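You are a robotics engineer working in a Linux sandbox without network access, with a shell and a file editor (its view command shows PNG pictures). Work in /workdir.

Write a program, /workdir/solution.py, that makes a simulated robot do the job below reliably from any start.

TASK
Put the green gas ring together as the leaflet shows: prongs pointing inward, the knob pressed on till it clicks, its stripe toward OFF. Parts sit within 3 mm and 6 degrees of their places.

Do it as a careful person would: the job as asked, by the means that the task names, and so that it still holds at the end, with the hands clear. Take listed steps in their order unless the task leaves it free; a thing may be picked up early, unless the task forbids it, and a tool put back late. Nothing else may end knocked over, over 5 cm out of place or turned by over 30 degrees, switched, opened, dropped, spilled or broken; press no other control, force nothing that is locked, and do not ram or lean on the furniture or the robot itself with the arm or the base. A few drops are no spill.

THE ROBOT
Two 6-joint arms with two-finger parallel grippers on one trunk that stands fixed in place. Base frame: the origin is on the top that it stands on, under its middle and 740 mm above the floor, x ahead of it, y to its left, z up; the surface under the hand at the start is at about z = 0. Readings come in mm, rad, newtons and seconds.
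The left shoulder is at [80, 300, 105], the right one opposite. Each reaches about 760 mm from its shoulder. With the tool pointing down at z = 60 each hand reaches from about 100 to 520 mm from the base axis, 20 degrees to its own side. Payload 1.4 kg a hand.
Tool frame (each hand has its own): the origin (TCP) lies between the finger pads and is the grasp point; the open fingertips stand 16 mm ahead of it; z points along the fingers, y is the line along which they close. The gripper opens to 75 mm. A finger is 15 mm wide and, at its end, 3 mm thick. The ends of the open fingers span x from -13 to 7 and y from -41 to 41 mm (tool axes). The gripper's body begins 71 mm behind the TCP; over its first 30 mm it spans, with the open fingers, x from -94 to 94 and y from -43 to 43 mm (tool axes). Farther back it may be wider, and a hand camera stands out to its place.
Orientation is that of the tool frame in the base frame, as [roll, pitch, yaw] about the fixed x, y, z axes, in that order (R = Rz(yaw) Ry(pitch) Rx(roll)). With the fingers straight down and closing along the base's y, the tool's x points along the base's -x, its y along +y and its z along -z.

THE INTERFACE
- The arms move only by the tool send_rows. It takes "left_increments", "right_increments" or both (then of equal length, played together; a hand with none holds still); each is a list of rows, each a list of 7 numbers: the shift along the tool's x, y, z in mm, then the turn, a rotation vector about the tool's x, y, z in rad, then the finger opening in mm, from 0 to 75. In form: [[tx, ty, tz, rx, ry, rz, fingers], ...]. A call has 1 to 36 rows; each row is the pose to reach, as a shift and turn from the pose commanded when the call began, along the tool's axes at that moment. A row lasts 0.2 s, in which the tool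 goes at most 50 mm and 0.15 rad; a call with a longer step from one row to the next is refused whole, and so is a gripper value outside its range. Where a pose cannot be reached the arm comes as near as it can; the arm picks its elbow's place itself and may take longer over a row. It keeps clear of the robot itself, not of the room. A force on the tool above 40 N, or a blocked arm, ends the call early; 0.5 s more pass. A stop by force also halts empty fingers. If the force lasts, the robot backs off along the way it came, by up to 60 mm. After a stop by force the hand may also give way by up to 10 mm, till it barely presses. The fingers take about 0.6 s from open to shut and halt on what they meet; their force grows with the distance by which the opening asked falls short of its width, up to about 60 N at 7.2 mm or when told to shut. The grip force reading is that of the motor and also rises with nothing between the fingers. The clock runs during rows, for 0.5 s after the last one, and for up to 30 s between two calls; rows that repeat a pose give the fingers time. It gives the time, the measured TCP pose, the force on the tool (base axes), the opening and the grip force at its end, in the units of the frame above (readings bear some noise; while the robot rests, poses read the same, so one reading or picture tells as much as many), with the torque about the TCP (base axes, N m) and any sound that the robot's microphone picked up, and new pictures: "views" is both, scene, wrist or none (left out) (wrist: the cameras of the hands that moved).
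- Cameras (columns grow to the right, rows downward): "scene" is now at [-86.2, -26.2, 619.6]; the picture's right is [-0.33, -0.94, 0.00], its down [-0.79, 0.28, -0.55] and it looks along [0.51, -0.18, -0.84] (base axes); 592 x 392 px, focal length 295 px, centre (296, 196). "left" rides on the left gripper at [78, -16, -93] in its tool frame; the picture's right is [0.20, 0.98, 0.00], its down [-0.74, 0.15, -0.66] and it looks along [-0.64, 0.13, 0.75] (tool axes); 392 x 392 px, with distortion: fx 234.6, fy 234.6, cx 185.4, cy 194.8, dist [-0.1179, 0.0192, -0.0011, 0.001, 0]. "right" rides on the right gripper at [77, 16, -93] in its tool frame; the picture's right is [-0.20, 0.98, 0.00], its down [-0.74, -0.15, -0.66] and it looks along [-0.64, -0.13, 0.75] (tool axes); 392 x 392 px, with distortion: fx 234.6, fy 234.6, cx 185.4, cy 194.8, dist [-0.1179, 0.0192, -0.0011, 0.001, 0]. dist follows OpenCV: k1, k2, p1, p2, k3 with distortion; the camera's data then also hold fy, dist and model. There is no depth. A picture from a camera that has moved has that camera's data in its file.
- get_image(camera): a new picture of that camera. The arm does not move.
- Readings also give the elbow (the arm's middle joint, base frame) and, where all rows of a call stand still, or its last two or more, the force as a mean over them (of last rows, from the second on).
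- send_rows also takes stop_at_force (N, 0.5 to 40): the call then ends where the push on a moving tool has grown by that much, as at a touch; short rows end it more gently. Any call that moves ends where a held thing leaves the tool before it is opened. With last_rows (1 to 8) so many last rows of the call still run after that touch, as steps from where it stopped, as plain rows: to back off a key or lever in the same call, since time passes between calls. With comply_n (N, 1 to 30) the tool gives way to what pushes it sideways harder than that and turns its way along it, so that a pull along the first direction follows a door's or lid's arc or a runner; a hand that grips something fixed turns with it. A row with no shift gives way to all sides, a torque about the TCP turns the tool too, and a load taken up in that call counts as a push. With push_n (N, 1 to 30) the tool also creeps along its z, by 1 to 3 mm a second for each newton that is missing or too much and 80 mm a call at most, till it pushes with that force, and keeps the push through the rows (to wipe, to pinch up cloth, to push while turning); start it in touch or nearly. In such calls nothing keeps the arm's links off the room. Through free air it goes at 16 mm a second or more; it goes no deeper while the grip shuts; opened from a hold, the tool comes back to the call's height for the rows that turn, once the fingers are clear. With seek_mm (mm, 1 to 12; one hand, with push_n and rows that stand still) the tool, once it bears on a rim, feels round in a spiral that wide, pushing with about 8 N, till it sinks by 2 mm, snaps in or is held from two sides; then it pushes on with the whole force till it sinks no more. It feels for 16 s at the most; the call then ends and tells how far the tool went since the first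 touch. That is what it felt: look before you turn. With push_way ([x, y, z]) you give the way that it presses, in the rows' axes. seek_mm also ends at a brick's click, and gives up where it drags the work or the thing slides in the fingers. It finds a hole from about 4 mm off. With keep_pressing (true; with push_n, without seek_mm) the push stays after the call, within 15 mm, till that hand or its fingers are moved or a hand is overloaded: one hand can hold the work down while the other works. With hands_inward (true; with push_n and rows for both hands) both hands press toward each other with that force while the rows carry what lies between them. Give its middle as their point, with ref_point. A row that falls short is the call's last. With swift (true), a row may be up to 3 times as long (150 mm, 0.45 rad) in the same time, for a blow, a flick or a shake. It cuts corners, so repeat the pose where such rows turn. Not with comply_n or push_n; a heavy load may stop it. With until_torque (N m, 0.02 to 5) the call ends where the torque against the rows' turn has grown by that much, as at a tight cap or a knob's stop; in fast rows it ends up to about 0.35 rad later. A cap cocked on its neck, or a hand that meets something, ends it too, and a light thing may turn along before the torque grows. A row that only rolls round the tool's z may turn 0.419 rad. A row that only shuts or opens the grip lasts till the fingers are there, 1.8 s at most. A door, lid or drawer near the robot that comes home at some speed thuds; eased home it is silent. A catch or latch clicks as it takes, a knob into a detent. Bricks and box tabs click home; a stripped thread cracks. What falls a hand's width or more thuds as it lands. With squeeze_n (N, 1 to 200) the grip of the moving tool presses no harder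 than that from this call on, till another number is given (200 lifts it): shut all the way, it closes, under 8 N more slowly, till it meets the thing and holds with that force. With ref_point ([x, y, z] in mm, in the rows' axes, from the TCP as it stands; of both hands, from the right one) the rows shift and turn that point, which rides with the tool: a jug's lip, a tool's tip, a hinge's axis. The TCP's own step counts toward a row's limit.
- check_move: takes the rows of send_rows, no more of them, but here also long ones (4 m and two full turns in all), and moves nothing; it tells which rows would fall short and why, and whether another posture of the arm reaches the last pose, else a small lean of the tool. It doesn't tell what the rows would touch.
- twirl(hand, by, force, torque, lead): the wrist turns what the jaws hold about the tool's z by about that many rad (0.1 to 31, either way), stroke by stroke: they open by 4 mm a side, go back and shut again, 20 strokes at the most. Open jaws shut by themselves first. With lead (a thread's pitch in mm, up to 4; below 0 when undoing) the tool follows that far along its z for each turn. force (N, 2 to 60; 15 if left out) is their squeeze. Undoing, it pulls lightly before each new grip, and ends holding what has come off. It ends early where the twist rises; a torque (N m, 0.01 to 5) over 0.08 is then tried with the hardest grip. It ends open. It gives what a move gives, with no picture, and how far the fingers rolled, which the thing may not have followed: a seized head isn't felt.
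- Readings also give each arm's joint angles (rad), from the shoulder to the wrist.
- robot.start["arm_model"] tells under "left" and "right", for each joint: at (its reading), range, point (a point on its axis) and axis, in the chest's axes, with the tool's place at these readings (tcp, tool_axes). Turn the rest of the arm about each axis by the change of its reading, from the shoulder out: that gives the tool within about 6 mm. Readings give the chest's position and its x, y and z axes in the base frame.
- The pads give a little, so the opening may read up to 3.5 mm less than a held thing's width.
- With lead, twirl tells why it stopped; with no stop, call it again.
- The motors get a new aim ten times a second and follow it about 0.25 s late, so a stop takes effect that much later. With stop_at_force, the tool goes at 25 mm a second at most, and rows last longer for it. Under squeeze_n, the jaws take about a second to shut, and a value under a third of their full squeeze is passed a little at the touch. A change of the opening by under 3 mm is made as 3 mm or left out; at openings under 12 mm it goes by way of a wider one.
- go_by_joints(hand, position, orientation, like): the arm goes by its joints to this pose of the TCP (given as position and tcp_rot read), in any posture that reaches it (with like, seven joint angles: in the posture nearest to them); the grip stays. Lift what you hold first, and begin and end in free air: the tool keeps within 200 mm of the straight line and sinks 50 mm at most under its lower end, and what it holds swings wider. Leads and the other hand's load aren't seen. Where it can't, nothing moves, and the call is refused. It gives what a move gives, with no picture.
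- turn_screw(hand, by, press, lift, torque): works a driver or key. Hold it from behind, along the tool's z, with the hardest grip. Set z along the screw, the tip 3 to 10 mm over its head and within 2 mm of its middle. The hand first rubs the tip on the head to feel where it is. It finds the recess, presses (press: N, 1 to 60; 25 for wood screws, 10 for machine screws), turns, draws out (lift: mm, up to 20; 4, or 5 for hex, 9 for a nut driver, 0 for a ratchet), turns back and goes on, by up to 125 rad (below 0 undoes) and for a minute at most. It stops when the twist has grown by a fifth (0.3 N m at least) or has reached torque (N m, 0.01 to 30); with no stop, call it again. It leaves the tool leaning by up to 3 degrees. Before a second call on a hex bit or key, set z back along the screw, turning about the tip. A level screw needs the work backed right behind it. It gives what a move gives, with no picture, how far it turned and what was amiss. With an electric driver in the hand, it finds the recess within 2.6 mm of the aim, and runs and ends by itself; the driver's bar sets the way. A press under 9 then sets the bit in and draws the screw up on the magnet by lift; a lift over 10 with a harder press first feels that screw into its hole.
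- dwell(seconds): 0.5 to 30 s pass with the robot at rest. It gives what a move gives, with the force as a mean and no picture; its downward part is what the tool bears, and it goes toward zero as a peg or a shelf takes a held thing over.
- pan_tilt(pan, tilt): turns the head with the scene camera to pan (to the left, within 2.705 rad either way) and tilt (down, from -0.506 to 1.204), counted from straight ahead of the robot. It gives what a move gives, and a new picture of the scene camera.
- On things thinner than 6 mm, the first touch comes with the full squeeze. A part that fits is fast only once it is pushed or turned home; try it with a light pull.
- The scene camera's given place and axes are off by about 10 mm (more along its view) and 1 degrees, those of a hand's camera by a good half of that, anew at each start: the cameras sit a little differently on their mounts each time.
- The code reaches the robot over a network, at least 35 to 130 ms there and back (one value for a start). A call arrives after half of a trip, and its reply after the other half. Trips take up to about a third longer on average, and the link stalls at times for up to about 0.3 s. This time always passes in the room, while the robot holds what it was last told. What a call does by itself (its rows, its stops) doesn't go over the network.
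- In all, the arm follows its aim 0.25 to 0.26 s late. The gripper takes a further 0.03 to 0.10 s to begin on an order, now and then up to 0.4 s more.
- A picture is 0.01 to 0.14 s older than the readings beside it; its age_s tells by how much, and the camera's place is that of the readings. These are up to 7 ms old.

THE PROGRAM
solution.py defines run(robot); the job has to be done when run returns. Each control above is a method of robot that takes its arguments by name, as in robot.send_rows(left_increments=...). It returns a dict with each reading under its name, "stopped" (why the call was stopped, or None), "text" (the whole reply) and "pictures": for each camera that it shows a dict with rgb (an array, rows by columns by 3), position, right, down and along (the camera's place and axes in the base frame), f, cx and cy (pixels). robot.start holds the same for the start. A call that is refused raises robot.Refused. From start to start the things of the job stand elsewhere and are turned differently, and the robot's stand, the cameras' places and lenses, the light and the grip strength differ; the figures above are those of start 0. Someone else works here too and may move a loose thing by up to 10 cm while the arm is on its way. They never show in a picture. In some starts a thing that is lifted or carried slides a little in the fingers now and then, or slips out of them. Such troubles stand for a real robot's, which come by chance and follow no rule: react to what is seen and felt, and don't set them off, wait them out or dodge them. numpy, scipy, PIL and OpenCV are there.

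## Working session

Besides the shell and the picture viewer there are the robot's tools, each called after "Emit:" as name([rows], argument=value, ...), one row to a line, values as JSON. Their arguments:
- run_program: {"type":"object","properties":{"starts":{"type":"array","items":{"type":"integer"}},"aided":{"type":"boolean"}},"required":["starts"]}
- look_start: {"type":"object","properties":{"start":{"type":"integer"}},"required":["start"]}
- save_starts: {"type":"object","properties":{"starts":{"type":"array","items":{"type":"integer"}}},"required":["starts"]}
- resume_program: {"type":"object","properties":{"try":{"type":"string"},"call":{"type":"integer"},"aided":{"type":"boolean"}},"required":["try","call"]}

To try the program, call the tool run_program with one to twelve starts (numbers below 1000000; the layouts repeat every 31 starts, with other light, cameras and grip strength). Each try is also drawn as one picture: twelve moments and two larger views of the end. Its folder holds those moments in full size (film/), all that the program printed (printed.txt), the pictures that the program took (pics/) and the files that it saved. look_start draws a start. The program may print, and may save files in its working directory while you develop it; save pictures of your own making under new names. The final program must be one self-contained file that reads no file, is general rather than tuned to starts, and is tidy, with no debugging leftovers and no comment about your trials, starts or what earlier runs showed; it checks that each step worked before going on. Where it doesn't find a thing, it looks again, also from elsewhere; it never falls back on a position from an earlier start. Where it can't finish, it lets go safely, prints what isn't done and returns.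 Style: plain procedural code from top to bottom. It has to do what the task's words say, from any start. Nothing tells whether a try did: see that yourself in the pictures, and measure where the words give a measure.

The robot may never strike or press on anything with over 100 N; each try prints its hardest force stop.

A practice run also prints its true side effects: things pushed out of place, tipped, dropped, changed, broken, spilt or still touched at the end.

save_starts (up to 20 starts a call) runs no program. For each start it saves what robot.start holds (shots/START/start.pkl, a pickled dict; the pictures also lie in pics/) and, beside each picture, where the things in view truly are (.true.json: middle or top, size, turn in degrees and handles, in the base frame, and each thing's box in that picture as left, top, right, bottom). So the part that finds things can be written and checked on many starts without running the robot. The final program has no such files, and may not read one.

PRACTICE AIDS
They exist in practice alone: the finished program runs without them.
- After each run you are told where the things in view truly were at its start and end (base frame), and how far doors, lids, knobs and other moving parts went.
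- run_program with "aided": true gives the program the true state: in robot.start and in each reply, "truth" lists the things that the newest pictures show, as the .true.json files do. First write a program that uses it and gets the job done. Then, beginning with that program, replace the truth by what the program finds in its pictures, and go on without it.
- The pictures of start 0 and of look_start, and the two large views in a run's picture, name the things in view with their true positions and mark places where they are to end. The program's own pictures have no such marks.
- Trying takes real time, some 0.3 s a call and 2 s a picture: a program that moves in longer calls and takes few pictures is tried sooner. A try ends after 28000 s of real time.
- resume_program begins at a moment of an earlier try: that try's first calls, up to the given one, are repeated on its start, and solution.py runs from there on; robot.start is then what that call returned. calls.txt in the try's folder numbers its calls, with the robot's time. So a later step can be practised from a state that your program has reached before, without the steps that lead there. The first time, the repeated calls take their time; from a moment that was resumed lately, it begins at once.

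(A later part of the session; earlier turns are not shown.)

```bash
cd /workdir; python3 - <<'E'
import cv2,glob,numpy as np,os
def wrist(s):return sorted(f for f in glob.glob(f'runs/040_start{s}/pics/*.png') if 'scene' not in f and not os.path.basename(f).startswith('000'))
fs=wrist(367)[-2:]
cv2.imwrite('v/b.png',np.hstack([cv2.resize(cv2.imread(f),None,fx=2,fy=2,interpolation=cv2.INTER_CUBIC) for f in fs]))
ev=[(342,205),(342,355),(342,423),(344,382),(345,258),(345,483),(346,264),(347,284),(347,295),(347,337),(358,413),(367,487),(485,297),(349,486)]
rows=[]
for s,c in ev:
    fs=wrist(s);calls=open(f'runs/040_start{s}/calls.txt').read().splitlines()
    gi=[i+1 for i,l in enumerate(calls) if 'get_image' in l];assert len(gi)==len(fs),(len(gi),len(fs))
    i=np.searchsorted(gi,c)
    print(s,c,' | '.join(l.split(' ',1)[1].replace(' s ',' ') for l in calls[c-4:c+4]))
    r=[]
    for f in fs[i-1:i+2]:
        im=cv2.resize(cv2.imread(f)[:300,40:340],(230,230));cv2.putText(im,f'{s} c{c}',(4,16),0,.55,(0,0,255),2);r.append(im)
    rows.append(np.hstack(r))
cv2.imwrite('v/a.png',np.hstack([np.vstack(rows[:7]),np.vstack(rows[7:])]))
E
```

```text
342 205 442.9 get_image | 444.5 send_rows | 446.6 send_rows | 447.4 go_by_joints | 448.9 send_rows | 449.0 check_move | 451.3 send_rows | 451.7 check_move
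342 355 708.5 check_move | 708.5 check_move | 710.6 send_rows | 711.3 go_by_joints | 712.9 send_rows | 712.9 check_move | 715.0 send_rows | 715.5 check_move
342 423 839.7 get_image | 844.4 send_rows | 847.7 send_rows | 848.5 go_by_joints | 850.0 send_rows | 851.8 send_rows | 853.9 send_rows | 854.3 check_move
344 382 757.9 get_image | 762.5 send_rows | 765.8 send_rows | 766.6 go_by_joints | 768.0 send_rows | 768.0 get_image | 772.6 send_rows | 772.7 get_image
345 258 514.9 send_rows | 518.8 send_rows | 522.2 send_rows | 523.0 go_by_joints | 524.3 send_rows | 524.4 get_image | 528.9 send_rows | 529.0 get_image
345 483 973.0 send_rows | 977.0 send_rows | 980.4 send_rows | 981.1 go_by_joints | 982.5 send_rows | 982.5 get_image | 986.9 send_rows | 987.0 get_image
346 264 501.8 get_image | 506.7 send_rows | 510.0 send_rows | 510.8 go_by_joints | 512.1 send_rows | 512.2 get_image | 516.8 send_rows | 516.9 get_image
347 284 570.9 send_rows | 574.9 send_rows | 578.3 send_rows | 579.1 go_by_joints | 580.3 send_rows | 580.4 get_image | 585.0 send_rows | 585.1 get_image
347 295 600.3 send_rows | 604.3 send_rows | 607.7 send_rows | 608.5 go_by_joints | 609.6 send_rows | 609.7 get_image | 614.4 send_rows | 614.4 get_image
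347 337 688.9 get_image | 693.2 send_rows | 696.6 send_rows | 697.4 go_by_joints | 698.8 send_rows | 698.9 get_image | 703.3 send_rows | 703.4 get_image
358 413 852.6 send_rows | 856.7 send_rows | 860.0 send_rows | 860.8 go_by_joints | 862.0 send_rows | 862.1 get_image | 866.8 send_rows | 866.9 get_image
367 487 951.0 get_image | 955.7 send_rows | 959.1 send_rows | 959.9 go_by_joints | 961.4 send_rows | 963.8 send_rows | 966.0 send_rows | 966.1 check_move
485 297 614.5 send_rows | 618.5 send_rows | 622.0 send_rows | 622.8 go_by_joints | 624.1 send_rows | 624.2 get_image | 628.9 send_rows | 629.0 get_image
349 486 979.6 send_rows | 980.4 go_by_joints | 983.8 send_rows | 984.7 go_by_joints | 984.8 get_image | 990.7 send_rows | 990.8 get_image | 995.3 send_rows
```

View /workdir/v/b.png

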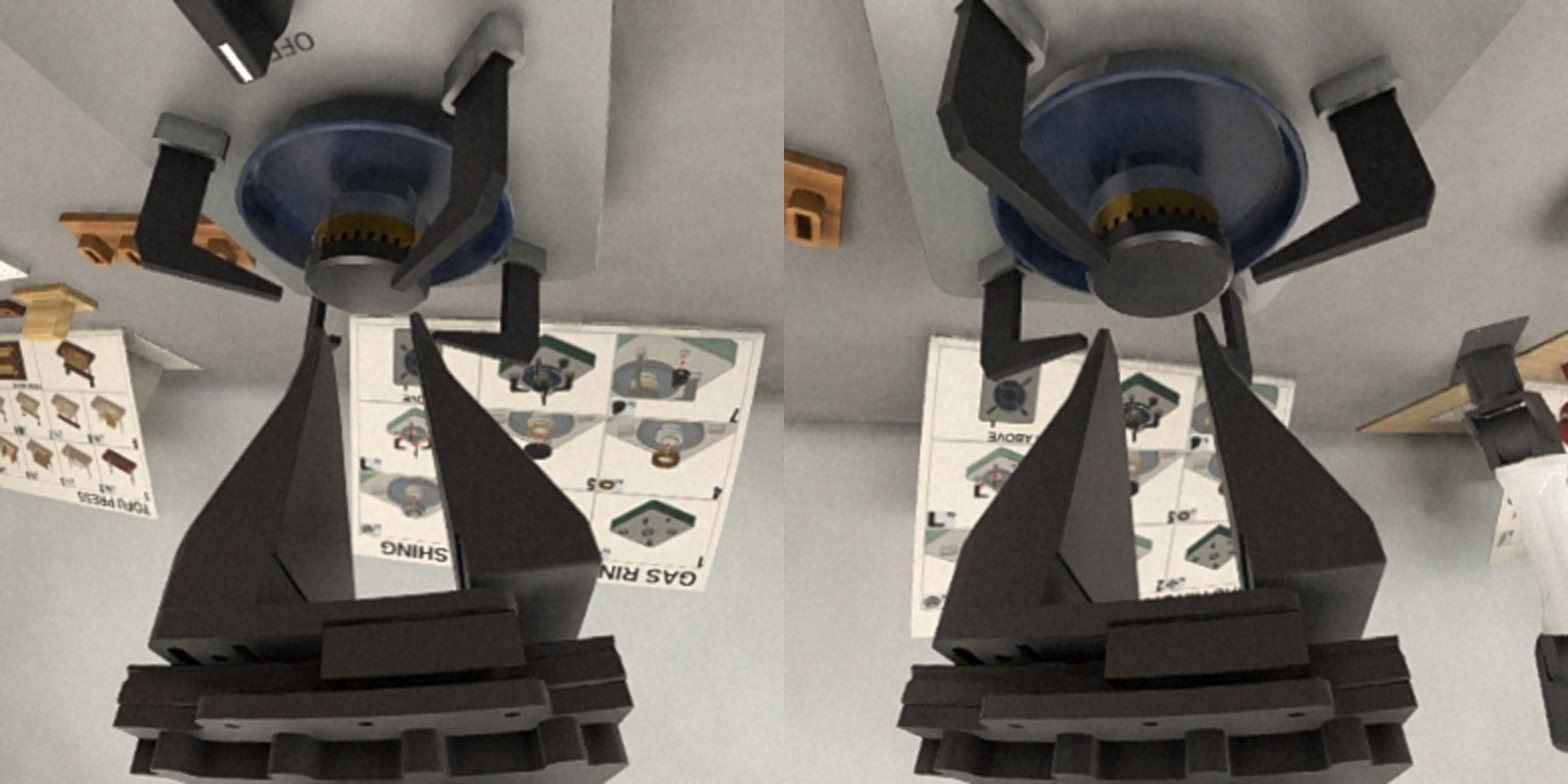

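View /workdir/v/a.png

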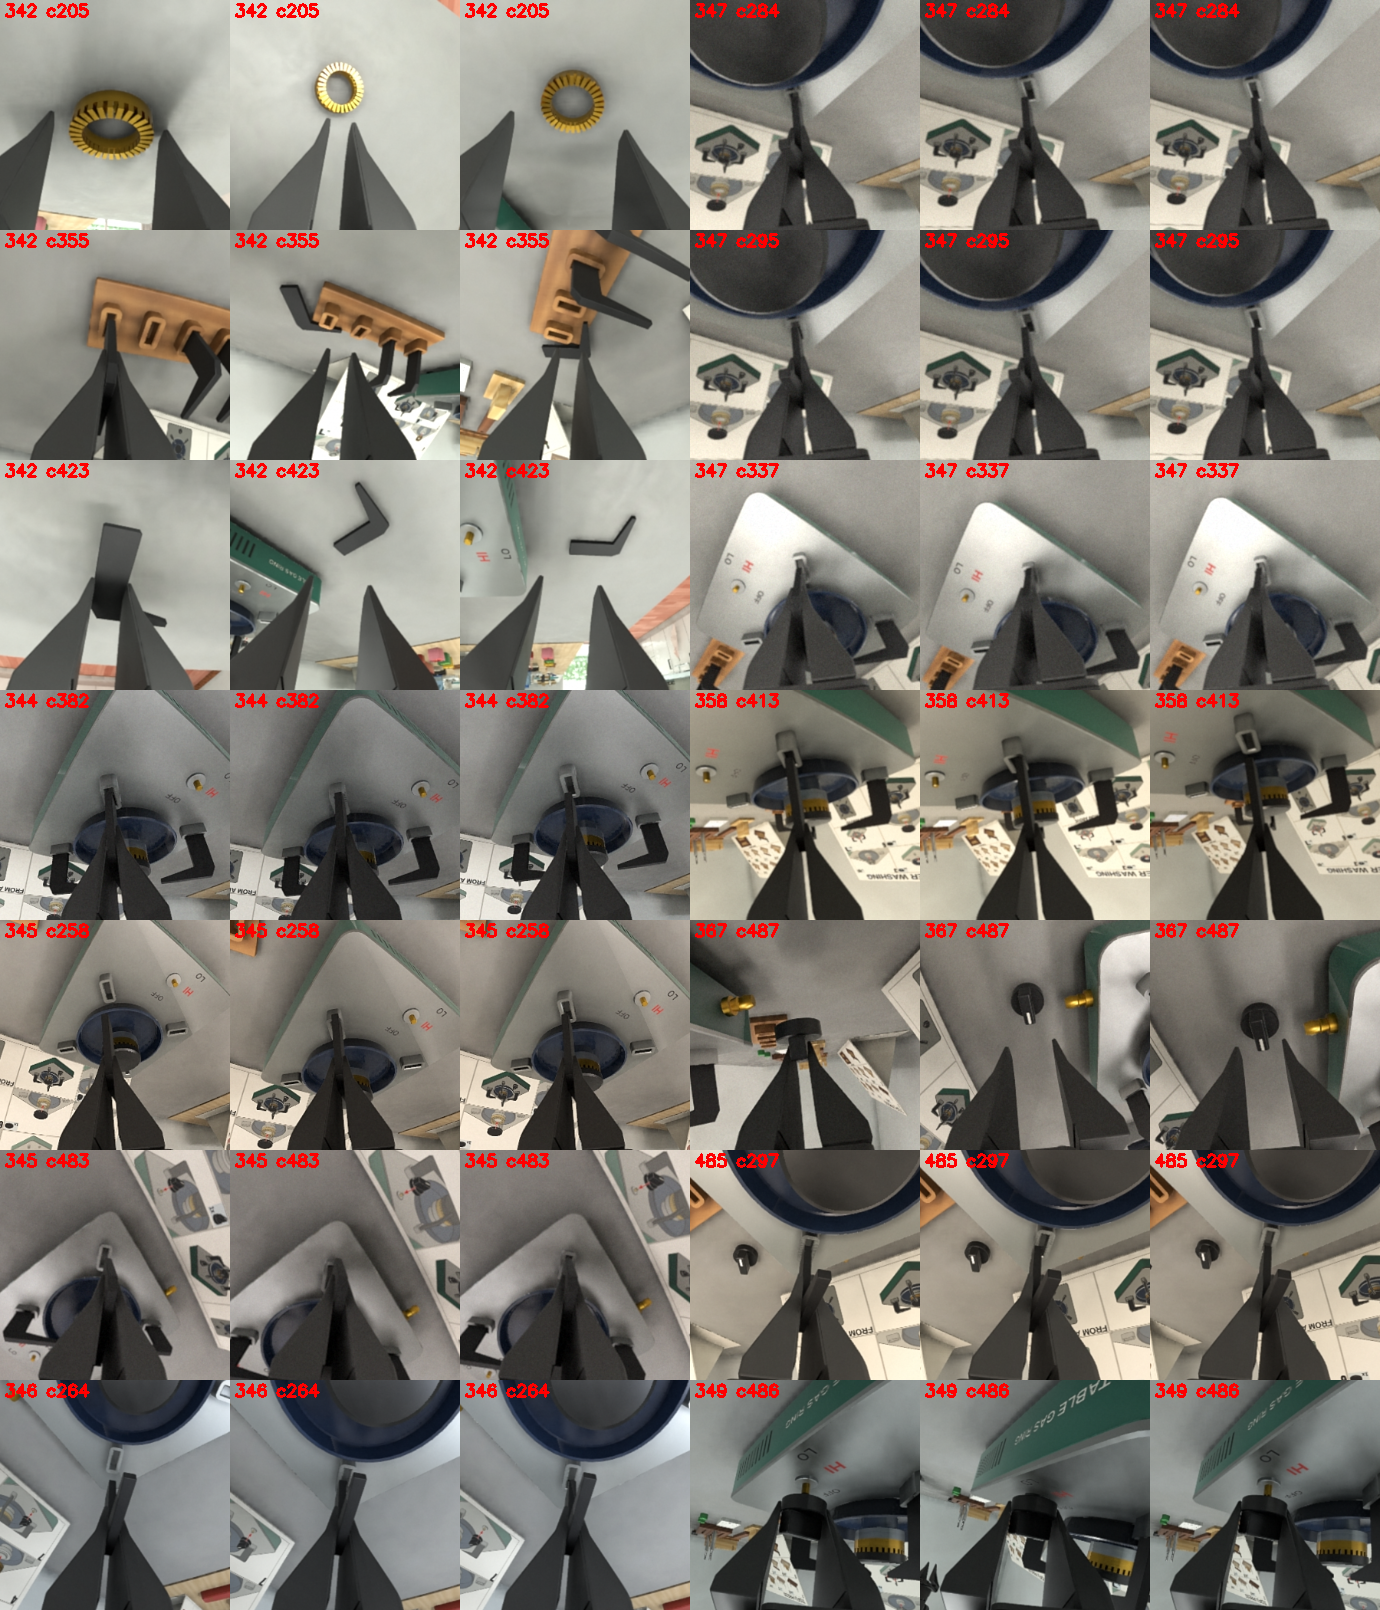

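```bash
cd /workdir; cmp solution.py runs/040_start485/solution.py && cmp solution.py dev/final_v2.py && echo "identical to the validated build"; grep -nE "trace|open\(|pickle|truth" solution.py; head -24 solution.py
```

```text
identical to the validated build
"""Puts the gas ring together: drip dish, burner head, flame ring, cap, four prongs and the knob, in that order.

Each thing is a small model whose edges are fitted to the pictures. The head's camera suggests where things lie, and
the hands' cameras measure them; since the joints' readings are off, their errors are learnt from the same pictures.
A part is gripped, lined up over its seat by sight, let in with a shiver against the joints' friction, and checked.
After a setback the program looks again and goes on from what it finds. run() is at the end.
"""

from contextlib import suppress
from functools import cache
from itertools import islice, product

import cv2
import numpy as np
from scipy.ndimage import gaussian_filter, map_coordinates, maximum_filter
from scipy.sparse.csgraph import dijkstra
from scipy.spatial.transform import Rotation

# ---------------------------------------------------------------------------
# Poses: 4 x 4 matrices, mm and rad
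# ---------------------------------------------------------------------------

DEG = np.pi / 180
UP = np.array([0.0, 0.0, 1.0])
```

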